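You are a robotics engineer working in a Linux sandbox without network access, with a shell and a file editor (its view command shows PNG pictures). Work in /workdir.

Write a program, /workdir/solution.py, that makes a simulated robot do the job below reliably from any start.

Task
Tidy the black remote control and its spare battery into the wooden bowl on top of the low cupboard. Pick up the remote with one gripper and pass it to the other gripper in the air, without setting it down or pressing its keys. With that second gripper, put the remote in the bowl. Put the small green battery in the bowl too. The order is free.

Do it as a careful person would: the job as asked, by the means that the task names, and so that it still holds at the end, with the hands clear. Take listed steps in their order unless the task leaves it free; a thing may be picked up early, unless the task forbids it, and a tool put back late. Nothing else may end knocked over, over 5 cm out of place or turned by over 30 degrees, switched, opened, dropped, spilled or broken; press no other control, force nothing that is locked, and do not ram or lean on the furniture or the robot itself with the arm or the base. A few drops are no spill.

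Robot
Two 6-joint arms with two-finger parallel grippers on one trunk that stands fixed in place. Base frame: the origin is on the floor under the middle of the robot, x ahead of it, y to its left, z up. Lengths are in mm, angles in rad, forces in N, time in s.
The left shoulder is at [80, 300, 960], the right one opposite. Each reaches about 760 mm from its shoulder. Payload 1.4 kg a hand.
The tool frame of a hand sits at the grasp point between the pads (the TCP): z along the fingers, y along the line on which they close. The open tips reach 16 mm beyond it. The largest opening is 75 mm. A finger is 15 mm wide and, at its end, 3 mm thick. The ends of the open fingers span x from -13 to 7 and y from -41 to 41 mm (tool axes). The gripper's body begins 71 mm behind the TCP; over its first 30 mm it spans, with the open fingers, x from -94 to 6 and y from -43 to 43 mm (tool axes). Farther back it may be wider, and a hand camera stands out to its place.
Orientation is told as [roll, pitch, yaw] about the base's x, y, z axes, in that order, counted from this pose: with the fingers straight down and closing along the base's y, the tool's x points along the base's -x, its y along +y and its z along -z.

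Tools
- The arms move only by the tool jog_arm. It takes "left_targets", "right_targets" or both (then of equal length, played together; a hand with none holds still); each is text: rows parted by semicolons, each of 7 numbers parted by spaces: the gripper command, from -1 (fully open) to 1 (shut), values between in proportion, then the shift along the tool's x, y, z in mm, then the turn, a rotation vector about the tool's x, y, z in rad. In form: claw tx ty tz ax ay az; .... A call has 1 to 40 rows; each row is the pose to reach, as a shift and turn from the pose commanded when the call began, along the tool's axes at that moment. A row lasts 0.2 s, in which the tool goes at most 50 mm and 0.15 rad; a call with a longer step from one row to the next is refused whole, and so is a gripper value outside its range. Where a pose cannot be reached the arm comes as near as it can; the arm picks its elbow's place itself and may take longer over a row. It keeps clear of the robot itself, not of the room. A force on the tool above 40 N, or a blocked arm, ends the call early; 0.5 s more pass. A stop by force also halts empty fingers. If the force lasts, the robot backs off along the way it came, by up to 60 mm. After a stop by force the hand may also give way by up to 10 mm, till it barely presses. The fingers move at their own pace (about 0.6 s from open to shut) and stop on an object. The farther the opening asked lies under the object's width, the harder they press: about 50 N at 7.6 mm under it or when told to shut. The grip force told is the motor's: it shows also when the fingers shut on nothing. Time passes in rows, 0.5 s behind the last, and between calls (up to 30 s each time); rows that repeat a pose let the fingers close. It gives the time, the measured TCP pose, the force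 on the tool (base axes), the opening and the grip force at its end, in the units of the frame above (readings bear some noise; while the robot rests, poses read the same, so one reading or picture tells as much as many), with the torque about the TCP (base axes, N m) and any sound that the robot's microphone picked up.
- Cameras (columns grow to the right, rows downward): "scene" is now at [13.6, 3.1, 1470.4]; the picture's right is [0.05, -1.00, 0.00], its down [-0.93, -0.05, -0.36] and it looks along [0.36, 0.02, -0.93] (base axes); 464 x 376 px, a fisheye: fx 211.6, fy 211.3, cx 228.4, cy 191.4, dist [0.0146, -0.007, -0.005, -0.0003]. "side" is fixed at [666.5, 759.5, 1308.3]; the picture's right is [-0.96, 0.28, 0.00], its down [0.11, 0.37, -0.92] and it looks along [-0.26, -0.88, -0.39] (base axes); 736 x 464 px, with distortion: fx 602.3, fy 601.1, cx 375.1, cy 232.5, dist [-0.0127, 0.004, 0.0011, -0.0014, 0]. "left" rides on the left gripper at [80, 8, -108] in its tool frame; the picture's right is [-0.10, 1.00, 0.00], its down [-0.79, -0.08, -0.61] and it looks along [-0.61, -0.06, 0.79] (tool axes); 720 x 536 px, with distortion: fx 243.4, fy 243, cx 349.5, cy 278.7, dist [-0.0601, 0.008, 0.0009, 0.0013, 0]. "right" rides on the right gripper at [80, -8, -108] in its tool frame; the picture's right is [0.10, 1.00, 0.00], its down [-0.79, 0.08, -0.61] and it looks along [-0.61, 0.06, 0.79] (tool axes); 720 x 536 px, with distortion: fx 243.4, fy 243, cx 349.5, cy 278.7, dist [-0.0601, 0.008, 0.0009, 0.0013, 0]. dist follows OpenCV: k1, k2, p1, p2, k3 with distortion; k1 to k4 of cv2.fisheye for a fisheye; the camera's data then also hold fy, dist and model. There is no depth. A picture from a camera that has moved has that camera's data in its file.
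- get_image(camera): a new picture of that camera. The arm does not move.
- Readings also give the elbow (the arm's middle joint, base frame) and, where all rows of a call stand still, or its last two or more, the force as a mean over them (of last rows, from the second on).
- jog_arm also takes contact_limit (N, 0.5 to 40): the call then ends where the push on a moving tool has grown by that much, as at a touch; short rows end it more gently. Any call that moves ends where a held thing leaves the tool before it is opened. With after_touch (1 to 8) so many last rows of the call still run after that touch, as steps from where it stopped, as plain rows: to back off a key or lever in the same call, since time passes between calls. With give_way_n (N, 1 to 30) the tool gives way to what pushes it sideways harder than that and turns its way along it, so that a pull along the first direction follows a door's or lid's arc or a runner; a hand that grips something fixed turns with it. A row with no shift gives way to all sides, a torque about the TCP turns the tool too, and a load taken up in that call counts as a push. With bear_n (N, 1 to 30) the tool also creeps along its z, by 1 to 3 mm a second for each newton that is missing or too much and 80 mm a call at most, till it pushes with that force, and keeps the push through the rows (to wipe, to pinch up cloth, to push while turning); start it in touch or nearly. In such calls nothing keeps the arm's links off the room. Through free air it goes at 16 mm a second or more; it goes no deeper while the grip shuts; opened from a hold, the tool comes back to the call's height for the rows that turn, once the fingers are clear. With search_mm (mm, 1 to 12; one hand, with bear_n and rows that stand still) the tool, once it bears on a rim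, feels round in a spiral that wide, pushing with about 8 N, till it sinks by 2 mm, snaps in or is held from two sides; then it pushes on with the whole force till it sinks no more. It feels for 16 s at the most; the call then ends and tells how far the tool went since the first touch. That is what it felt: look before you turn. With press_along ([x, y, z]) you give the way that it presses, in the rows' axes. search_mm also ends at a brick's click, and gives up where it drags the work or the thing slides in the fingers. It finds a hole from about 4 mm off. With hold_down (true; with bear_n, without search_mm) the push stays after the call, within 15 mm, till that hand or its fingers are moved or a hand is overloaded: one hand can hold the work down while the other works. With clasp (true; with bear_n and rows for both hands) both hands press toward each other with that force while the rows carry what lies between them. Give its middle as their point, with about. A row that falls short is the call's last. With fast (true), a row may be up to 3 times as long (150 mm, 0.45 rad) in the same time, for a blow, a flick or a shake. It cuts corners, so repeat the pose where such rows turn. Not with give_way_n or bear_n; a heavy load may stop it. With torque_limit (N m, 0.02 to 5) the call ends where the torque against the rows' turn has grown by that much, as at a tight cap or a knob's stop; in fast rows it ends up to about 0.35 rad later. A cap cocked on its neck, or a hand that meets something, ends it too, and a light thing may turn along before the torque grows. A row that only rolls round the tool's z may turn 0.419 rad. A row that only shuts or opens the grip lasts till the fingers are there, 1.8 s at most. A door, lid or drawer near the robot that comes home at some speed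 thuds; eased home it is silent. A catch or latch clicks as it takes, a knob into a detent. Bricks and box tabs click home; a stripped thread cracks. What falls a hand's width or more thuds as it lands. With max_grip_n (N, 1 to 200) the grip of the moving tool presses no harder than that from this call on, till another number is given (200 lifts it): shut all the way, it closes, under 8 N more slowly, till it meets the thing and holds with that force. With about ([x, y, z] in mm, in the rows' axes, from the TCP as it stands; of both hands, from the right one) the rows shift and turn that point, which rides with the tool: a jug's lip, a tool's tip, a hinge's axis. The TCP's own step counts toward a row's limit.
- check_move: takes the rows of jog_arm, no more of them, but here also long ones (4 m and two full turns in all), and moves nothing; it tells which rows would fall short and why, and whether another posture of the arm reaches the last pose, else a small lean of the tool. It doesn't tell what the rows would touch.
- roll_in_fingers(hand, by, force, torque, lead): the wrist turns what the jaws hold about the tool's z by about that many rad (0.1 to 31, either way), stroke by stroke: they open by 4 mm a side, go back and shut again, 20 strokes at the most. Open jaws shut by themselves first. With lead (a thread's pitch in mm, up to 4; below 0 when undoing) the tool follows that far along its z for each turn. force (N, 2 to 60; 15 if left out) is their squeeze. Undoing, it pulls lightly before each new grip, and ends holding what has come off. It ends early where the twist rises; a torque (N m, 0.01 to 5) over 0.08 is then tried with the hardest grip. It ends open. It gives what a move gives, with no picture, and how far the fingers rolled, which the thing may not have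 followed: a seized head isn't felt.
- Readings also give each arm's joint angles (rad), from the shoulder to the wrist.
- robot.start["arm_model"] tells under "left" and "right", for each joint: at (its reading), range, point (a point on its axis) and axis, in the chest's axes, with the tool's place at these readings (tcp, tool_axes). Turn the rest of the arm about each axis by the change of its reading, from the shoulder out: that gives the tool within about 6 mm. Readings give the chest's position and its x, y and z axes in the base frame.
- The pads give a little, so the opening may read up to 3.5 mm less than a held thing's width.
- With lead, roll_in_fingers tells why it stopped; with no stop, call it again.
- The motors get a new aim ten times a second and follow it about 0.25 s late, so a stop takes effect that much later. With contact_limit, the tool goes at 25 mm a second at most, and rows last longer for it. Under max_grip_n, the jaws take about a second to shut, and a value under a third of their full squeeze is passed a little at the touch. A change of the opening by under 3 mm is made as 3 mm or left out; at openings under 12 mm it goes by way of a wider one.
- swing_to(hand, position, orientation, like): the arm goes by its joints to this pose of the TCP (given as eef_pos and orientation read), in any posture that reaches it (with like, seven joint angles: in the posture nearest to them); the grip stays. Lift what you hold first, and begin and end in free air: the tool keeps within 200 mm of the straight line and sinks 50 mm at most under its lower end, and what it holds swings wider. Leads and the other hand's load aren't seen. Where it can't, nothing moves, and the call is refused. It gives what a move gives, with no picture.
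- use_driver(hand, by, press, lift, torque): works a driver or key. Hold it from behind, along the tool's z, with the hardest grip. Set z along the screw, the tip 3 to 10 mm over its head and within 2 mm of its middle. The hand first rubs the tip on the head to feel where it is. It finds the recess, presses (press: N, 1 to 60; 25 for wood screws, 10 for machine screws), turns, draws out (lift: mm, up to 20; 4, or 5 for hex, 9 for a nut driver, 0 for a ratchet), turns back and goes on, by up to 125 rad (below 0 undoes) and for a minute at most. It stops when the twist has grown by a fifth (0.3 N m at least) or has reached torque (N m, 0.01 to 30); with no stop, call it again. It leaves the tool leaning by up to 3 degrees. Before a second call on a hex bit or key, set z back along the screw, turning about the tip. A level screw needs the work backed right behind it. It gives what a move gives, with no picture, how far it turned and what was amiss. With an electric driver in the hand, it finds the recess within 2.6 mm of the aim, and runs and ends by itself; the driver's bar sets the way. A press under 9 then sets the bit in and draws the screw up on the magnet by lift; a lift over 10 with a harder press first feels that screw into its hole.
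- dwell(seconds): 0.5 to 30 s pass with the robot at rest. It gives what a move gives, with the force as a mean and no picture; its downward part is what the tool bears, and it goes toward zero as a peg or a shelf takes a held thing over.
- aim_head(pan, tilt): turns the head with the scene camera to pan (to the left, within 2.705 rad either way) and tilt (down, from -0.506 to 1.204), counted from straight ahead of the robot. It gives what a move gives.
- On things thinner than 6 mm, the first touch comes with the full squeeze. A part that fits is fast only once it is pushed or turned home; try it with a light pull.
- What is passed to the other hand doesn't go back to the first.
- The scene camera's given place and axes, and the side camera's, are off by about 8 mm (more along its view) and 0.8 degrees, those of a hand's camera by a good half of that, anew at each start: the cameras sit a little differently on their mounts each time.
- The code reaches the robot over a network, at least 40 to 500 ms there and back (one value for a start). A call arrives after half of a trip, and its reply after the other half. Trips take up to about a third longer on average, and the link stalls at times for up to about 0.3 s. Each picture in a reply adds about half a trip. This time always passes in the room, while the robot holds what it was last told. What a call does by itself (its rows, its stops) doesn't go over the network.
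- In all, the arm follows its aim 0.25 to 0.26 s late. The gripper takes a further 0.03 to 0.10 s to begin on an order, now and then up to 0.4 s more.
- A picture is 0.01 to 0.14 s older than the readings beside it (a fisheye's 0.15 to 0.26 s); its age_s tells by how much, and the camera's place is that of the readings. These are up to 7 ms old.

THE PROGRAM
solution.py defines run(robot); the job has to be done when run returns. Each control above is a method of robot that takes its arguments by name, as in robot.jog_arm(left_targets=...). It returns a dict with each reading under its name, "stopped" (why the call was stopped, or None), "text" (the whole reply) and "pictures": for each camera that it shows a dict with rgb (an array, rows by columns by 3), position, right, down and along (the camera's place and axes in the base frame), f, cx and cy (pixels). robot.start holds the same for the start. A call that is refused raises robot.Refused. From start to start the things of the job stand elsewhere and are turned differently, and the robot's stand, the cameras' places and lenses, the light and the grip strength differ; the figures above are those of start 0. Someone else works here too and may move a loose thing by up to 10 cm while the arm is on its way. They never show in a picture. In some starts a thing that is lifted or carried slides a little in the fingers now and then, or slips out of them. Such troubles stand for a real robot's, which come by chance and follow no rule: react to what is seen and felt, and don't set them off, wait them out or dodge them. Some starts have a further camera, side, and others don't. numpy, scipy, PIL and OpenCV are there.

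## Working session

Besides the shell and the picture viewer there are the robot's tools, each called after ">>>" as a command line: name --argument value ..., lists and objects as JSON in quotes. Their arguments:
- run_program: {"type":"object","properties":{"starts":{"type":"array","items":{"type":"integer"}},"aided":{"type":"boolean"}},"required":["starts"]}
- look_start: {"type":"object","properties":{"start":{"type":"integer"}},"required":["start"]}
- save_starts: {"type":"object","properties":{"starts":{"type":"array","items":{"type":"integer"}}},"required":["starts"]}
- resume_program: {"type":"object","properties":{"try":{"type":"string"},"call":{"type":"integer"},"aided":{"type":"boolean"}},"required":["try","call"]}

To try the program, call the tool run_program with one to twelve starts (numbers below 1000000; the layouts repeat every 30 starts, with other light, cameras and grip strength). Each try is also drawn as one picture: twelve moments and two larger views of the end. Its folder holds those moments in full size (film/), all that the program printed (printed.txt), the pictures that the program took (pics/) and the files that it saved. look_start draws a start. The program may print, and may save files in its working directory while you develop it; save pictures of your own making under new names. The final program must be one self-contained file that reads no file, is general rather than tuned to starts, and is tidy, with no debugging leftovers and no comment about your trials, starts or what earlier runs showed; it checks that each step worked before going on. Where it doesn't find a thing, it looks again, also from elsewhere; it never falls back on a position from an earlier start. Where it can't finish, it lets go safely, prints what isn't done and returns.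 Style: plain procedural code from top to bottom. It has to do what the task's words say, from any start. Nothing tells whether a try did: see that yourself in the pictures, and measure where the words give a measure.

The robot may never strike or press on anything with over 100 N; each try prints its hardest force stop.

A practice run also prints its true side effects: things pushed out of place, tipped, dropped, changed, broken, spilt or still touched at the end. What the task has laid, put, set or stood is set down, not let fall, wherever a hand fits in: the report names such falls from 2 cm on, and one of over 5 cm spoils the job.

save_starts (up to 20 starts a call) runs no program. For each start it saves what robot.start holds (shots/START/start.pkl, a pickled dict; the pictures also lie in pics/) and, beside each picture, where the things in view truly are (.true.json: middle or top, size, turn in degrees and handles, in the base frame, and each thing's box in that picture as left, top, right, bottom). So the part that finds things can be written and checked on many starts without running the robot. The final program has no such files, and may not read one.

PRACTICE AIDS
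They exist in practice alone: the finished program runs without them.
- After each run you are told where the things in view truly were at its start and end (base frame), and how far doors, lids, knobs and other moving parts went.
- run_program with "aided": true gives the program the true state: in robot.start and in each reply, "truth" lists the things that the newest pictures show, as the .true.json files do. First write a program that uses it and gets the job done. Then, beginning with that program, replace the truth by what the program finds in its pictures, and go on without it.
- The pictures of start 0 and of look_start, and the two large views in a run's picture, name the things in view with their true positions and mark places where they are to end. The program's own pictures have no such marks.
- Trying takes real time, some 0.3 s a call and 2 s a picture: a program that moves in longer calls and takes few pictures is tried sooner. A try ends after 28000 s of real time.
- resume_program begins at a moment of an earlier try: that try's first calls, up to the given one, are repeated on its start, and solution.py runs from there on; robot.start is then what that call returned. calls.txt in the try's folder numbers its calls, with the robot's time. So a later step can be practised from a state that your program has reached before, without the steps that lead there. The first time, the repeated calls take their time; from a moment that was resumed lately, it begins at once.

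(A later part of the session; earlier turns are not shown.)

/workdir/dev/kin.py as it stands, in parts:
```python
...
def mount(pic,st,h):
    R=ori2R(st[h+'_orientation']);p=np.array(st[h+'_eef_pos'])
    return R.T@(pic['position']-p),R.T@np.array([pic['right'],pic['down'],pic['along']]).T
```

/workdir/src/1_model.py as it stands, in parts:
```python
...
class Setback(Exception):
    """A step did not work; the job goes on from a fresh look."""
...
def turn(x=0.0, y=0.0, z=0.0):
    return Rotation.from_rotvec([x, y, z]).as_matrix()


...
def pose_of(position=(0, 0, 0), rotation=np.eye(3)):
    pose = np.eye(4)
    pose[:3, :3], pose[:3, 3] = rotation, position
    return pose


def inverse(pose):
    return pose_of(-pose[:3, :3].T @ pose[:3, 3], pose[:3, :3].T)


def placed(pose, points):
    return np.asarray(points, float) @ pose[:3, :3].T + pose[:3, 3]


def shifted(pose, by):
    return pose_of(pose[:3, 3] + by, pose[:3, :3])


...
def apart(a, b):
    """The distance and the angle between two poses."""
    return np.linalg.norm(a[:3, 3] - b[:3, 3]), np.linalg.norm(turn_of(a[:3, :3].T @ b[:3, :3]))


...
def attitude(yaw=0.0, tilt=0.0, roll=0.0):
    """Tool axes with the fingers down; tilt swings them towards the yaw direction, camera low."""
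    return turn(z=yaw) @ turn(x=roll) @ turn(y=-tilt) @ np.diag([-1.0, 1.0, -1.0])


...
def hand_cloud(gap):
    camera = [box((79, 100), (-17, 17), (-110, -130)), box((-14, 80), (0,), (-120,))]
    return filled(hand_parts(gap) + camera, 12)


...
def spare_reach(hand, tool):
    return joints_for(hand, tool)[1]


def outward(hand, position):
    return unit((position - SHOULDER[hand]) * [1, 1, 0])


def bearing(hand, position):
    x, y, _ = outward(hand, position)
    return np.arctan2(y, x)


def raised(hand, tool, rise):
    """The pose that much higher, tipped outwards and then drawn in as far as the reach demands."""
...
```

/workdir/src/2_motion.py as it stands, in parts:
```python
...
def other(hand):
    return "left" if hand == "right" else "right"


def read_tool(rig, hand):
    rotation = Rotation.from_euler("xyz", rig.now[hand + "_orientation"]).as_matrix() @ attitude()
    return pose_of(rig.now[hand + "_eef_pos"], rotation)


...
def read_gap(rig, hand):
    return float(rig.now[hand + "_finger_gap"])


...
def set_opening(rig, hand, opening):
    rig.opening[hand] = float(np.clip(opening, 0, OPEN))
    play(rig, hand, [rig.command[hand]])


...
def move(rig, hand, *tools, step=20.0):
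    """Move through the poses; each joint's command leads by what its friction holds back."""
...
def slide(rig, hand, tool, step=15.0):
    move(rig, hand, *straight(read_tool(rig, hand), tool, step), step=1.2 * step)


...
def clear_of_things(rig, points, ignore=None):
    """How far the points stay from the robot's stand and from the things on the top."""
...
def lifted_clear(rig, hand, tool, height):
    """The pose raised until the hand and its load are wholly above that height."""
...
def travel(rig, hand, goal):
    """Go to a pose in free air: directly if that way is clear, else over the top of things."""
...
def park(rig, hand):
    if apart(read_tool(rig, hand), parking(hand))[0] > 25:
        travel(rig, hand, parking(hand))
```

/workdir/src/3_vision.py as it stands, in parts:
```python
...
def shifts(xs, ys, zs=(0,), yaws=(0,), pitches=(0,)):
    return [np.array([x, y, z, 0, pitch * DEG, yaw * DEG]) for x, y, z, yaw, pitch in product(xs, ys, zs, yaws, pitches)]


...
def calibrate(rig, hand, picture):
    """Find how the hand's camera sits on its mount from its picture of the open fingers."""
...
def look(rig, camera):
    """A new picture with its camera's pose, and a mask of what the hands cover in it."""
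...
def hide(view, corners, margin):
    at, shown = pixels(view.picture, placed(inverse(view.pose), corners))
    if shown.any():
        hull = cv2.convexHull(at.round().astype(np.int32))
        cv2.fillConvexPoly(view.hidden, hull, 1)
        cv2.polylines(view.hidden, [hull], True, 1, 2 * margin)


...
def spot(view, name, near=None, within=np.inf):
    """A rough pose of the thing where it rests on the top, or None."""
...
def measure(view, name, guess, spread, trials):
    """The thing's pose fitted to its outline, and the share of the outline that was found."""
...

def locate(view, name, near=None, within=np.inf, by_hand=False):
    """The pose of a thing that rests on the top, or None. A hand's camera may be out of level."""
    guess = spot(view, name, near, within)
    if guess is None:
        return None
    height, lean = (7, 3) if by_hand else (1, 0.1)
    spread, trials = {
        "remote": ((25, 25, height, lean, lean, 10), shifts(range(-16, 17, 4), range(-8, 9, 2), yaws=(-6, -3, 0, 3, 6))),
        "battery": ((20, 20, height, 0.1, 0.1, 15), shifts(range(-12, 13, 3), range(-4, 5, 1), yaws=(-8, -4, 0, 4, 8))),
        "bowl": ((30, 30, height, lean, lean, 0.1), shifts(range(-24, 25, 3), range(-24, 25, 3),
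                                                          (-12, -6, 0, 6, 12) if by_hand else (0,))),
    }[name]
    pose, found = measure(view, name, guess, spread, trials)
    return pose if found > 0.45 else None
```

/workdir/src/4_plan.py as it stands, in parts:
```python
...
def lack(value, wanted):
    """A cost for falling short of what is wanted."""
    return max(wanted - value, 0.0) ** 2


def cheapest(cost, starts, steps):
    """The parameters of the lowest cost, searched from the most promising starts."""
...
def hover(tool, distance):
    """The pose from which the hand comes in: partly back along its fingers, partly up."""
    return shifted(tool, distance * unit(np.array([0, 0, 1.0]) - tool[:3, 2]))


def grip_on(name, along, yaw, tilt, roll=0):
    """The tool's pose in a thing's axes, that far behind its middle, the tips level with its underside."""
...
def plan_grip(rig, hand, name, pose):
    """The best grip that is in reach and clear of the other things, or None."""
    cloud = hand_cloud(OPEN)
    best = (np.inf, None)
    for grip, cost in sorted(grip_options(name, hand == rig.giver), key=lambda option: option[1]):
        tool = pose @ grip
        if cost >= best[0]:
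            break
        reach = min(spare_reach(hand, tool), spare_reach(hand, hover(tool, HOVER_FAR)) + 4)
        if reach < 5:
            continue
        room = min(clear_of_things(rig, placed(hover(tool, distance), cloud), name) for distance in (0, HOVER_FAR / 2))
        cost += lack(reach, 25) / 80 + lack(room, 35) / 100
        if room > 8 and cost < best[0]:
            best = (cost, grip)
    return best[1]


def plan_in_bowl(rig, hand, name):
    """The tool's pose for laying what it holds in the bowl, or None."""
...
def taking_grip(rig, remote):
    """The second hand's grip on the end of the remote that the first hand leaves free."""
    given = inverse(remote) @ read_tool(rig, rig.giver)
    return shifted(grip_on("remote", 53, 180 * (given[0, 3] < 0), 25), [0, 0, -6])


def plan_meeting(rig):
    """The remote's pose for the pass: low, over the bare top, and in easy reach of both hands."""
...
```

```bash
cd /workdir; python - <<'E'
p='/workdir/src/4_plan.py'; s=open(p).read()
s=s.replace('''    """The best grip that is in reach and clear of the other things, or None."""''','''    """The cost of the best grip that is in reach and clear of the other things, and that grip or None."""''')
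s=s.replace("    return best[1]\n\n\ndef plan_in_bowl","    return best\n\n\ndef plan_in_bowl")
s+='''

def plan_set_down(rig, hand):
    """The tool's pose for laying the battery on the top where the other hand takes it easily."""
    grip, fetcher = inverse(rig.in_hand[hand]), other(hand)

    def battery_at(x, y, yaw):
        return pose_of([x, y, REST_Z["battery"]], turn(z=yaw * DEG))

    def cost(values):
        battery = battery_at(*values)
        fetched = battery @ grip_on("battery", 0, 180 * (battery[:3, 0] @ outward(fetcher, battery[:3, 3]) < 0), 15)
        reach = min(spare_reach(hand, hover(battery @ grip, HOVER_FAR)), spare_reach(hand, battery @ grip),
                    spare_reach(fetcher, hover(fetched, HOVER_FAR)))
        room = min(clear_of_things(rig, placed(tool, hand_cloud(OPEN))) for tool in (battery @ grip, fetched))
        return lack(reach, 25) / 20 + lack(room, 40) / 30 + lack(values[0], 460) / 100

    return battery_at(*cheapest(cost, product((460,), range(-120, 121, 40), range(0, 360, 30)), (20, 30, 20))) @ grip


def plan_hook(rig, hand):
    """A pose of the shut fingers behind one end of the remote, to draw it nearer from; or None."""
    remote = rig.seen["remote"]
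    behind = np.sign(remote[:3, 1] @ outward(hand, remote[:3, 3]))
    options = []
    for along, tilt in product((-55, 55), (15, 25, 35, 45)):
        place = placed(remote, [along, behind * (WIDTH["remote"] / 2 + 14 + tilt / 4), 12 - tilt / 12])
        tool = pose_of(place, attitude(bearing(hand, place), tilt * DEG))
        reach = spare_reach(hand, shifted(tool, [0, 0, 45]))
        if reach > 4 and clear_of_things(rig, placed(tool, hand_cloud(0)), "remote") > 15:
            options.append((lack(reach, 25) / 20 + (tilt / 20) ** 2, tool))
    return min(options, key=lambda option: option[0])[1] if options else None
'''
open(p,'w').write(s)
E
cat > src/5_task.py <<'E'

# ---------------------------------------------------------------- the steps

def holder(rig, name):
    return next((hand for hand in HANDS if rig.held[hand] == name), None)


def gap_fits(rig, hand, name):
    widths = (WIDTH[name], LENGTH[name]) if name == "battery" else (WIDTH[name],)
    return any(width - 6 < read_gap(rig, hand) < width + 6 for width in widths)


def check_grip(rig, hand):
    if not gap_fits(rig, hand, rig.held[hand]):
        raise Setback(f"the {hand} hand has lost the {rig.held[hand]}")


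def lift(rig, hand, rise):
    here = read_tool(rig, hand)
    move(rig, hand, *(raised(hand, here, height) for height in np.linspace(0, rise, int(rise / 18) + 2)[1:]))


def survey(rig, *needed):
    """Find things with the head camera, the hands out of its way; failing that, from elsewhere."""
    if all(name in rig.seen for name in needed):
        return
    for hand in HANDS:
        park(rig, hand)
    wanted = [name for name in REST_Z if not holder(rig, name) and name not in rig.done]
    for pan, tilt in ((0.05, 0.97), (-0.3, 0.85), (0.35, 1.15)):
        rig.now = rig.robot.aim_head(pan=pan, tilt=tilt)
        rig.now = rig.robot.dwell(seconds=0.5)
        note_things(rig, look(rig, "scene"), wanted, by_hand=False)
        if all(name in rig.seen for name in needed):
            return
    for hand, y in (("right", -260), ("right", -60), ("left", 280), ("left", 60)):
        if not rig.held[hand]:
            place = np.array([470, y, 1010])
            travel(rig, hand, raised(hand, pose_of(place, attitude(bearing(hand, place), 45 * DEG)), 0))
            note_things(rig, look(rig, hand), wanted, by_hand=True)
            park(rig, hand)
        if all(name in rig.seen for name in needed):
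            return
    raise Setback("cannot find the " + " and the ".join(name for name in needed if name not in rig.seen))


def note_things(rig, view, names, by_hand):
    for name in names:
        pose = None if name in rig.seen else locate(view, name, by_hand=by_hand)
        if pose is not None:
            rig.seen[name] = pose


def follow(rig, hand, name):
    """Measure a resting thing anew with the hand's camera. Tells whether it is about where it was."""
    before = rig.seen.pop(name)
    view = look(rig, hand)
    if rig.held[hand]:
        hide(view, placed(read_tool(rig, hand) @ rig.in_hand[hand], CORNERS[rig.held[hand]]), 8)
    pose = locate(view, name, before, by_hand=True)
    if pose is None:
        raise Setback(f"the {name} is not where it was")
    rig.seen[name] = pose
    distance, angle = apart(pose, before)
    return distance < 40 and angle < 20 * DEG


def pick(rig, hand, name):
    """Hover over a lying thing, aim twice, grip it and lift it. Gives up early if it lies elsewhere."""
    grip = plan_grip(rig, hand, name, rig.seen[name])[1]
    set_opening(rig, hand, OPEN)
    travel(rig, hand, hover(rig.seen[name] @ grip, HOVER_FAR))
    if not follow(rig, hand, name) or spare_reach(hand, hover(rig.seen[name] @ grip, HOVER_NEAR)) < 2:
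        return
    slide(rig, hand, hover(rig.seen[name] @ grip, HOVER_NEAR))
    if not follow(rig, hand, name) or spare_reach(hand, rig.seen[name] @ grip) < 2:
        return
    span = np.ptp(CORNERS[name] @ grip[:3, 1])
    set_opening(rig, hand, span + 28)
    slide(rig, hand, shifted(rig.seen[name] @ grip, [0, 0, -3]), step=10)
    set_opening(rig, hand, 0)
    del rig.seen[name]
    if not gap_fits(rig, hand, name):
        raise Setback(f"the {hand} hand missed the {name}")
    rig.held[hand], rig.in_hand[hand] = name, inverse(grip)
    slide(rig, hand, hover(read_tool(rig, hand), 50))
    check_grip(rig, hand)


def let_go(rig, hand, rise):
    set_opening(rig, hand, read_gap(rig, hand) + RELEASE + 2)
    rig.held[hand] = None
    lift(rig, hand, rise)


def set_down(rig, hand):
    tool = plan_set_down(rig, hand)
    travel(rig, hand, hover(tool, HOVER_NEAR))
    check_grip(rig, hand)
    slide(rig, hand, shifted(tool, [0, 0, -2]), step=10)
    let_go(rig, hand, 60)


def draw_nearer(rig, hand):
    """Draw one end of the remote towards the shoulder with the shut fingers."""
    for aim in range(2):
        tool = plan_hook(rig, hand)
        if tool is None:
            raise Setback("the remote is out of reach")
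        travel(rig, hand, shifted(tool, [0, 0, 45]))
        if aim == 0:
            follow(rig, hand, "remote")
            set_opening(rig, hand, 0)
    slide(rig, hand, tool, step=10)
    slide(rig, hand, shifted(tool, -95 * outward(hand, tool[:3, 3])), step=8)
    slide(rig, hand, shifted(read_tool(rig, hand), 10 * outward(hand, tool[:3, 3])))
    lift(rig, hand, 60)
    del rig.seen["remote"]


def gauge_remote(rig, hand):
    """Measure how the remote sits in the hand that holds it."""
    tool = read_tool(rig, hand)
    pose, found = measure(look(rig, hand), "remote", tool @ rig.in_hand[hand], (10, 2, 6, 2, 10, 2),
                          shifts(range(-16, 17, 4), (-2, 0, 2), (-4, 0, 4), (-2, 0, 2), range(-20, 21, 4)))
    if found > 0.5:
        rig.in_hand[hand] = inverse(tool) @ pose


def pass_remote(rig):
    """Pass the remote from the first hand to the second, in the air."""
    giver, taker = rig.giver, other(rig.giver)
    gauge_remote(rig, giver)
    travel(rig, giver, plan_meeting(rig) @ inverse(rig.in_hand[giver]))
    check_grip(rig, giver)
    remote = read_tool(rig, giver) @ rig.in_hand[giver]
    grip = taking_grip(rig, remote)
    set_opening(rig, taker, OPEN)
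    travel(rig, taker, hover(remote @ grip, HOVER_FAR))
    for distance in (HOVER_NEAR, 0):
        remote, found = measure(look(rig, taker), "remote", remote, (15, 15, 12, 4, 6, 6),
                                shifts(range(-20, 21, 5), range(-21, 22, 3), (-12, 0, 12), (-6, -3, 0, 3, 6)))
        if found < 0.5:
            raise Setback("the second hand does not see the remote")
        slide(rig, taker, hover(remote @ grip, distance), step=10)
    set_opening(rig, taker, 0)
    if not gap_fits(rig, taker, "remote"):
        raise Setback("the second hand missed the remote")
    rig.held[taker], rig.in_hand[taker], rig.passed = "remote", inverse(read_tool(rig, taker)) @ remote, True
    rig.held[giver] = None
    set_opening(rig, giver, OPEN)
    slide(rig, giver, hover(read_tool(rig, giver), 60))
    check_grip(rig, taker)
    park(rig, giver)


def lay_in_bowl(rig, hand, name):
    """Carry what the hand holds over the bowl, aim, lower it and let go. Gives up early if the bowl stands elsewhere."""
    if name == "remote":
        gauge_remote(rig, hand)
    tool = plan_in_bowl(rig, hand, name)
    if tool is None:
        raise Setback("the bowl is out of reach")
    travel(rig, hand, lifted_clear(rig, hand, tool, REST_Z["bowl"] + 25))
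    check_grip(rig, hand)
    before = rig.seen["bowl"]
    if not follow(rig, hand, "bowl"):
        return
    tool = rig.seen["bowl"] @ inverse(before) @ tool
    depth = read_tool(rig, hand)[2, 3] - tool[2, 3]
    move(rig, hand, *(raised(hand, tool, height) for height in np.linspace(depth, 0, int(depth / 12) + 2)))
    check_grip(rig, hand)
    let_go(rig, hand, depth + 20)
    rig.done.add(name)


def battery_step(rig):
    hand = holder(rig, "battery")
    survey(rig, "bowl", *([] if hand else ["battery"]))
    if hand is None:
        costs = {hand: plan_grip(rig, hand, "battery", rig.seen["battery"])[0] + 4 * (hand == rig.giver) for hand in HANDS}
        hand = min(HANDS, key=costs.get)
        if costs[hand] == np.inf:
            raise Setback("the battery is out of reach")
        park(rig, other(hand))
        pick(rig, hand, "battery")
    elif hand == rig.giver and plan_in_bowl(rig, hand, "battery") is None:
        set_down(rig, hand)
    else:
        lay_in_bowl(rig, hand, "battery")


def remote_step(rig):
    hand = holder(rig, "remote")
    survey(rig, "bowl", *([] if hand else ["remote"]))
    if hand is None:
        hand = other(rig.giver) if rig.passed else rig.giver
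        park(rig, other(hand))
        if plan_grip(rig, hand, "remote", rig.seen["remote"])[1] is None:
            draw_nearer(rig, hand)
        else:
            pick(rig, hand, "remote")
    elif hand == rig.giver:
        pass_remote(rig)
    else:
        lay_in_bowl(rig, hand, "remote")


def recover(rig):
    """Bring the hands up into free air, the empty ones open, and forget what may have moved."""
    for hand in HANDS:
        if rig.held[hand] and not gap_fits(rig, hand, rig.held[hand]):
            rig.held[hand] = None
    for hand in sorted(HANDS, key=lambda hand: bool(rig.held[hand])):
        if not rig.held[hand] and rig.opening[hand] == 0:
            set_opening(rig, hand, read_gap(rig, hand) + RELEASE)
        if read_tool(rig, hand)[2, 3] < REST_Z["bowl"] + 30:
            lift(rig, hand, REST_Z["bowl"] + 40 - read_tool(rig, hand)[2, 3])
    for name in LENGTH:
        rig.seen.pop(name, None)


def start_up(robot):
    rig = SimpleNamespace(robot=robot, now=robot.start, adrift=set(HANDS), opening=dict.fromkeys(HANDS, OPEN),
                          held=dict.fromkeys(HANDS), in_hand={}, seen={}, done=set(), giver="right", passed=False,
                          command={}, mount={}, mount_quality=dict.fromkeys(HANDS, -1.0))
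    for hand in HANDS:
        rig.command[hand] = read_tool(rig, hand)
        calibrate(rig, hand, robot.start["pictures"][hand])
    for hand in HANDS:
        lift(rig, hand, 110)
    return rig


def run(robot):
    rig = start_up(robot)
    for name, step in (("battery", battery_step), ("remote", remote_step)):
        for _ in range(14):
            try:
                step(rig)
            except (Setback, robot.Refused) as trouble:
                print(f"Setback with the {name}: {trouble}")
                recover(rig)
            if name in rig.done:
                break
    for hand in HANDS:
        park(rig, hand)
    for name in LENGTH:
        print(f"The {name} is in the bowl." if name in rig.done else f"Not done: the {name} is not in the bowl.")
E
python - <<'E'
p='/workdir/src/3_vision.py'; s=open(p).read()
old=s[s.index('def locate('):]
new='''def locate(view, name, before=None, by_hand=False):
    """The pose of a thing that rests on the top, or None. A hand's camera may be out of level."""
    height, lean = (7, 3) if by_hand else (1, 0.1)
    spread, trials = {
        "remote": ((25, 25, height, lean, lean, 10), shifts(range(-16, 17, 4), range(-8, 9, 2), yaws=(-6, -3, 0, 3, 6))),
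        "battery": ((20, 20, height, 0.1, 0.1, 15), shifts(range(-12, 13, 3), range(-4, 5, 1), yaws=(-8, -4, 0, 4, 8))),
        "bowl": ((30, 30, height, lean, lean, 0.1), shifts(range(-24, 25, 3), range(-24, 25, 3),
                                                          (-12, -6, 0, 6, 12) if by_hand else (0,))),
    }[name]
    guesses = [spot(view, name) if before is None else spot(view, name, before[:3, 3], 140), before]
    fits = [measure(view, name, guess, spread, trials) for guess in guesses if guess is not None]
    pose, found = max(fits, key=lambda fit: fit[1], default=(None, 0.0))
    if found < 0.45:
        return None
    return pose @ pose_of(rotation=turn(z=np.pi)) if before is not None and pose[:3, 0] @ before[:3, 0] < 0 else pose
'''
s=s.replace(old,new)
open(p,'w').write(s)
E
cat > dev/wrap.py <<'E'


# ======================= development wrapper
import pickle, traceback, copy
np.set_printoptions(precision=1, suppress=True, linewidth=200)
_LOG = []
_NAMES = {'remote control': 'remote', 'rechargeable battery': 'battery', 'wooden salad bowl': 'bowl'}
_S = SimpleNamespace(n=0, truth={}, rig=None, t=0, out=[])
def _say(*a):
    _S.out.append(' '.join(str(x) for x in ('#%d' % _S.n, '%.0fs' % _S.t) + a))
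def _note(r):
    for t in r.get('truth') or []:
        if t['name'] in _NAMES: _S.truth[_NAMES[t['name']]] = dict(t, n=_S.n)
        elif 'key' in t['name']: _S.truth[t['name']] = dict(t, n=_S.n)
    if 'time_s' in r: _S.t = r['time_s']
class _Rob:
    def __init__(s, r): s.r = r; s.start = r.start; s.Refused = r.Refused; _note(r.start)
    def __getattr__(s, name):
        def call(**kw):
            try: r = getattr(s.r, name)(**kw)
            except s.r.Refused as e:
                _S.n += 1; _say('REFUSED', name, str(e)[:200]); raise
            _S.n += 1; _note(r)
            rr = {k: v for k, v in r.items() if k not in ('pictures', 'truth')}
            _LOG.append(('call', _S.n, name, kw, rr))
            if r.get('stopped'): _say('STOPPED', r['stopped'])
            for line in r.get('text', '').splitlines():
                if any(w in line.lower() for w in ('short', 'sound', 'thud', 'click', 'itself', 'heard', 'note')): _say('TEXT', line[:300])
            return r
        return call
def _f(T): 
    y, p, r = Rotation.from_matrix(T[:3, :3]).as_euler('ZYX', degrees=True)
    return '(%.0f %.0f %.0f y%.0f p%.1f r%.1f)' % (*T[:3, 3], y, p, r)
def _t(name):
    t = _S.truth.get(name)
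    return '' if not t else 'true%s %s y%s t%s' % ('' if t['n'] == _S.n else '@%d' % t['n'], [round(v) for v in t['centre']], None if t.get('yaw') is None else round(t['yaw'] + 90), t.get('tilt'))
def _state(rig): return copy.deepcopy({k: v for k, v in vars(rig).items() if k not in ('robot', 'now')} | {'now': {k: v for k, v in rig.now.items() if k not in ('pictures', 'truth', 'text')}})
def _wrap(name, after=None, before=None):
    f = globals()[name]
    def g(*a, **k):
        if before: before(*a, **k)
        r = f(*a, **k)
        if after: after(r, *a, **k)
        return r
    globals()[name] = g
def _looked(v, rig, camera):
    v.n = _S.n
    _LOG.append(('look', _S.n, camera, {k: x for k, x in v.picture.items() if k != 'rgb'}, v.pose, _state(rig), copy.deepcopy(_S.truth)))
def _measured(r, view, name, guess, spread, trials):
    _LOG.append(('measure', view.n, name, guess, r[0], r[1], np.packbits(view.hidden > 0.5)))
    _say('  measure', name, _f(r[0]), 'found %.2f' % r[1], _t(name))
def _moved(r, rig, hand, *tools, **k):
    T = read_tool(rig, hand)
    _say('    move', hand, _f(pose_of(T[:3, 3], T[:3, :3] @ attitude())), 'err', T[:3, 3] - tools[-1][:3, 3], '%.1fdeg' % (apart(T, tools[-1])[1] / DEG), 'F', np.array(rig.now[hand + '_wrist_force']), 'gap', read_gap(rig, hand))
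_wrap('look', _looked); _wrap('measure', _measured); _wrap('move', _moved)
_wrap('set_opening', lambda r, rig, hand, o: _say('    open', hand, round(o), 'gap', read_gap(rig, hand), 'force', rig.now[hand + '_grasp_force'], 'z %.0f' % read_tool(rig, hand)[2, 3]))
_wrap('calibrate', lambda r, rig, hand, p: _say('  calibrate', hand, '%.2f' % rig.mount_quality[hand], rig.mount[hand][:3, 3]))
for _n in _STEPS if '_STEPS' in globals() else ('pick', 'set_down', 'draw_nearer', 'pass_remote', 'lay_in_bowl', 'recover', 'let_go'):
    if _n in globals(): _wrap(_n, before=lambda rig, *a, _n=_n, **k: _say(_n.upper(), *[x for x in a if isinstance(x, str)]))
_print = print
def print(*a): _say('PRINT', *a); _print(*a)
_run = run
def run(robot):
    try: _run(_Rob(robot))
    except Exception: _say('CRASH', traceback.format_exc()); _print('CRASH', traceback.format_exc()[-600:])
    finally:
        pickle.dump(_LOG, open('log.pkl', 'wb')); open('trace.txt', 'w').write('\n'.join(_S.out) + '\n')
E
cat > build.sh <<'E'
#!/bin/bash
cd /workdir
python - "$1" <<'P'
import glob,sys
parts=[open(f).read().strip('\n') for f in sorted(glob.glob('src/[0-9]_*.py'))]
s='\n\n\n'.join(parts)+'\n'
if sys.argv[1]=='dev': s+=open('dev/wrap.py').read()
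open('solution.py','w').write(s); compile(s,'solution.py','exec'); print(len(s.splitlines()),'lines')
P
E
chmod +x build.sh; ./build.sh dev
```

```text
1084 lines
```

>>> run_program --starts '[15]' --aided true

```text
start 15: the program ran to its end; ended at 115 s after 53 calls; force stops 0; side effects: none; picture: runs/006_start15/film.png
truly, at the start (base frame, mm): remote control middle [486.0, -204.0, 809.0], turned 15.0 degrees; wooden salad bowl middle [486.0, 170.0, 855.0], turned 168.0 degrees; rechargeable battery middle [433.0, -53.0, 807.0], turned 35.0 degrees; remote control volume down key middle [495.0, -239.0, 820.0], slid to -0.0 (shut 0.0, open 2.0); remote control volume up key middle [487.0, -206.0, 820.0], slid to -0.0 (shut 0.0, open 2.0); remote control channel key middle [478.0, -173.0, 820.0], slid to -0.0 (shut 0.0, open 2.0); remote control power key middle [469.0, -140.0, 820.0], slid to -0.0 (shut 0.0, open 2.0); left games cupboard drawer middle [493.0, 325.0, 671.0], slid to 0.0 (shut 0.0, open 300.0); right games cupboard drawer middle [493.0, -125.0, 671.0], slid to 0.0 (shut 0.0, open 300.0); slate coaster middle [662.0, 398.0, 809.0], turned -93.0 degrees
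truly, at the end (base frame, mm): remote control middle [481.0, 171.0, 883.0], turned -43.0 degrees; wooden salad bowl middle [485.0, 171.0, 855.0], turned 169.0 degrees; rechargeable battery middle [454.0, 169.0, 815.0], turned -174.0 degrees; remote control channel key middle [503.0, 195.0, 892.0], slid to -0.0 (shut 0.0, open 2.0); remote control power key middle [527.0, 220.0, 889.0], slid to -0.0 (shut 0.0, open 2.0); remote control volume up key middle [480.0, 170.0, 894.0], slid to -0.0 (shut 0.0, open 2.0); remote control volume down key middle [457.0, 145.0, 897.0], slid to -0.0 (shut 0.0, open 2.0); left games cupboard drawer middle [493.0, 325.0, 671.0], slid to 0.0 (shut 0.0, open 300.0); slate coaster middle [662.0, 398.0, 809.0], turned -93.0 degrees
truly, parts that move: remote control volume down key slides from 0 (shut) to 2 (open) mm: -0 at the start, -0 to -0 on the way, -0 at the end; remote control volume up key slides from 0 (shut) to 2 (open) mm: -0 at the start, -0 to -0 on the way, -0 at the end; remote control channel key slides from 0 (shut) to 2 (open) mm: -0 at the start, -0 to -0 on the way, -0 at the end; remote control power key slides from 0 (shut) to 2 (open) mm: -0 at the start, -0 to -0 on the way, -0 at the end; left games cupboard drawer slides from 0 (shut) to 300 (open) mm: 0 at the start, 0 to 0 on the way, 0 at the end; right games cupboard drawer slides from 0 (shut) to 300 (open) mm: 0 at the start, 0 to 0 on the way, 0 at the end; lounge blind slat 29 turns from -75 (shut) to 75 (open) degrees: -22 at the start, -22 to -22 on the way, -22 at the end; lounge blind slat 28 turns from -75 (shut) to 75 (open) degrees: -22 at the start, -22 to -22 on the way, -22 at the end
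The remote is in the bowl.
The battery is in the bowl.
```

```bash
cd /workdir; cat runs/006_start15/trace.txt
```

```text
#0 0s   calibrate left 1.00 [  75.7    2.1 -100.5]
#0 0s   calibrate right 0.82 [  78.5   -6.9 -103.6]
#1 3s     move left (302 299 997 y-1 p0.8 r0.4) err [-0.4 -0.8  0.5] 0.2deg F [ 0.5  0.8 -0.7] gap 75.0
#2 5s     move right (398 -298 995 y1 p-0.3 r-0.3) err [-0.6  0.8  0.5] 0.2deg F [-6.8 -0.8 -2.3] gap 75.0
#4 8s     move left (309 401 990 y20 p-8.0 r-0.1) err [-0.8  0.6 -0.4] 0.1deg F [6.2 2.3 2.9] gap 75.0
#6 10s     move right (309 -399 990 y-20 p-8.1 r0.1) err [-1.   0.7  0.2] 0.3deg F [ 1.3 -0.7  0.7] gap 75.0
#9 13s   measure remote (491 -195 808 y105 p-0.0 r0.0) found 0.95 true [486, -204, 809] y105 t0
#9 13s   measure battery (437 -45 807 y126 p-0.0 r-0.0) found 1.00 true [433, -53, 807] y125 t0
#9 13s   measure bowl (494 177 909 y0 p0.0 r0.0) found 0.93 true [486, 170, 855] y258 t0
#9 13s PICK left battery
#10 16s     open left 75 gap 75.0 force 0.0 z 989
#11 21s     move left (429 -36 900 y-54 p-15.7 r0.2) err [-0.5  0.2  4.8] 0.7deg F [ 4.5 -4.   3.1] gap 75.0
#12 21s   measure battery (433 -51 800 y125 p-0.0 r0.0) found 0.99 true [433, -53, 807] y125 t0
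#12 21s   measure battery (433 -51 800 y125 p-0.0 r0.0) found 0.99 true [433, -53, 807] y125 t0
#13 24s     move left (427 -44 842 y-55 p-14.5 r-0.1) err [-1.8  1.7 -5.3] 0.5deg F [1.6 0.2 2. ] gap 75.0
#14 24s   measure battery (436 -51 801 y125 p-0.0 r0.0) found 1.00 true [433, -53, 807] y125 t0
#14 24s   measure battery (436 -51 801 y125 p-0.0 r0.0) found 1.00 true [433, -53, 807] y125 t0
#15 27s     open left 42 gap 41.9 force 0.1 z 842
#16 29s     move left (429 -45 817 y-55 p-13.8 r-0.3) err [-5.4  4.7 10.1] 1.2deg F [-7.5  6.9  5.5] gap 41.9
#17 30s     open left 0 gap 12.7 force 57.9 z 817
#18 32s     move left (427 -44 863 y-54 p-14.6 r-0.7) err [-1.   0.8 -3.1] 0.5deg F [-0.8  1.3 -1.7] gap 12.7
#18 32s LAY_IN_BOWL left battery
#19 36s     move left (489 189 954 y-74 p-7.4 r-0.4) err [-1.9  1.6 -0.6] 0.5deg F [-1.1  0.3 -1.3] gap 12.7
#20 36s   measure bowl (484 174 909 y-0 p2.1 r-3.4) found 0.88 true [486, 170, 855] y258 t0
#20 36s   measure bowl (484 174 909 y-0 p2.1 r-3.4) found 0.88 true [486, 170, 855] y258 t0
#21 40s     move left (477 180 828 y-74 p-10.2 r-3.0) err [-1.  -0.2 -1.6] 0.1deg F [-0.4  0.3  1.8] gap 12.7
#21 40s LET_GO left
#22 42s     open left 30 gap 29.4 force 0.0 z 828
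#23 44s     move left (477 180 967 y-74 p-11.7 r-0.7) err [-0.5  0.  -5.5] 0.4deg F [12.5 -2.4  3.5] gap 29.4
#24 48s     move left (309 402 990 y20 p-8.4 r0.0) err [-0.8  1.8  0.4] 0.5deg F [4.1 0.1 2.7] gap 29.4
#24 48s PICK right remote
#25 49s     open right 75 gap 75.0 force 0.2 z 990
#26 52s     move right (461 -104 893 y-78 p-33.6 r5.9) err [-1.3  0.2 -0.8] 0.4deg F [-7.3 -5.  -0.8] gap 75.0
#27 52s   calibrate right 0.96 [  78.9   -6.6 -103.9]
#27 52s   measure remote (491 -212 802 y104 p1.3 r5.2) found 0.98 true [486, -204, 809] y105 t0
#27 52s   measure remote (491 -212 802 y104 p1.4 r5.6) found 0.97 true [486, -204, 809] y105 t0
#28 55s     move right (474 -129 845 y-76 p-35.2 r0.0) err [ 2.6  0.8 -1.8] 0.3deg F [ 0.8  1.9 -0.2] gap 75.0
#29 55s   measure remote (494 -230 803 y104 p0.0 r-1.5) found 0.92 true [486, -204, 809] y105 t0
#29 55s   measure remote (489 -211 804 y104 p-0.1 r6.2) found 0.96 true [486, -204, 809] y105 t0
#30 57s     open right 77 gap 75.0 force 0.1 z 845
#31 59s     move right (472 -137 820 y-76 p-34.4 r-0.8) err [0.3 3.  9.2] 0.8deg F [4.8 6.  7.8] gap 74.7
#32 60s     open right 0 gap 48.4 force 57.5 z 819
#33 62s     move right (473 -120 861 y-77 p-34.1 r1.0) err [-3.1  0.8 -5.7] 0.8deg F [-3.4 -2.5 -3.1] gap 48.4
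#33 62s PASS_REMOTE
#34 62s   measure remote (489 -197 847 y101 p-0.6 r-1.5) found 0.90 true [486, -192, 850] y101 t1
#36 75s     move right (451 -140 892 y95 p-33.4 r-0.1) err [-3.3 -2.1 -5.5] 1.4deg F [ 1.6  0.2 -0.2] gap 48.0
#37 76s     open left 75 gap 75.0 force 0.1 z 990
#38 81s     move left (445 10 958 y-88 p-26.5 r-0.2) err [ 1.1 -2.6  1.9] 0.7deg F [-8.9  5.4 -4.6] gap 75.0
#39 81s   measure remote (445 -75 876 y-86 p-1.7 r-4.2) found 0.99 true [447, -73, 882] y-87 t1
#40 83s     move left (442 -11 914 y-84 p-26.8 r-4.3) err [ 0.3 -0.8  0.3] 0.4deg F [-1.3  2.8  0.4] gap 75.0
#41 83s   measure remote (446 -74 875 y-87 p1.4 r-4.7) found 0.96 true [447, -73, 882] y-87 t1
#42 86s     move left (445 -20 878 y-84 p-23.9 r-4.9) err [ 2.7 -1.8 -0.2] 0.5deg F [-8.6  6.5 -1.4] gap 75.0
#43 88s     open left 0 gap 47.4 force 57.9 z 879
#44 89s     open right 75 gap 75.0 force 0.0 z 891
#45 90s     move right (452 -158 949 y95 p-33.5 r0.0) err [-1.1 -0.4 -0.1] 0.2deg F [-2.8  0.2 -2.5] gap 75.0
#46 95s     move right (306 -399 989 y-20 p-7.5 r0.1) err [-3.5  1.3 -0.8] 0.5deg F [ 4.9 -0.9  2.3] gap 75.0
#46 95s LAY_IN_BOWL left remote
#47 95s   measure remote (449 -72 875 y-86 p2.1 r-4.5) found 0.87 true [447, -73, 881] y-87 t1
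#48 105s     move left (442 133 964 y46 p-18.7 r2.9) err [-3.  -1.9 -3.8] 1.0deg F [-5.5  2.3 -2.2] gap 47.4
#49 105s   measure bowl (484 175 906 y-0 p2.6 r-0.9) found 0.89 true [486, 170, 855] y258 t0
#49 105s   measure bowl (484 175 907 y-0 p2.8 r-1.0) found 0.92 true [486, 170, 855] y258 t0
#50 108s     move left (448 141 880 y46 p-21.7 r4.0) err [4.2 2.5 0.9] 1.1deg F [-1.4  2.1  2.2] gap 47.4
#50 108s LET_GO left
#51 110s     open left 64 gap 64.5 force 0.0 z 880
#52 112s     move left (446 142 983 y46 p-21.5 r3.2) err [-0.7  1.1 -1.4] 0.4deg F [-5.4  3.5 -5.5] gap 64.5
#53 115s     move left (309 399 990 y20 p-8.4 r-0.1) err [-0.8 -0.8 -0.5] 0.5deg F [ 1.  -0.9 -0.2] gap 64.5
#53 115s PRINT The remote is in the bowl.
#53 115s PRINT The battery is in the bowl.
```

View /workdir/runs/006_start15/film.png

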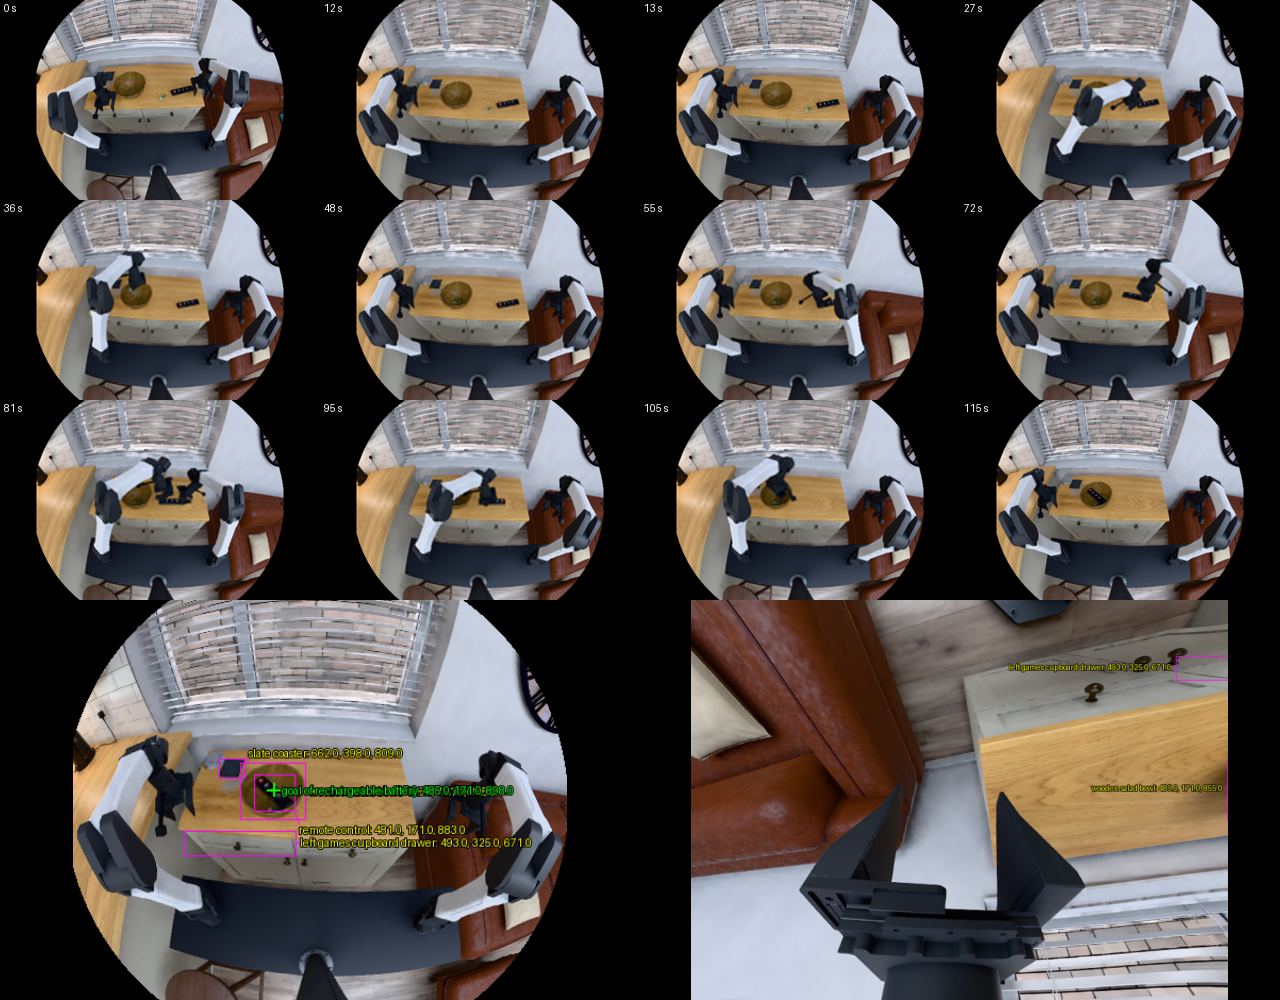

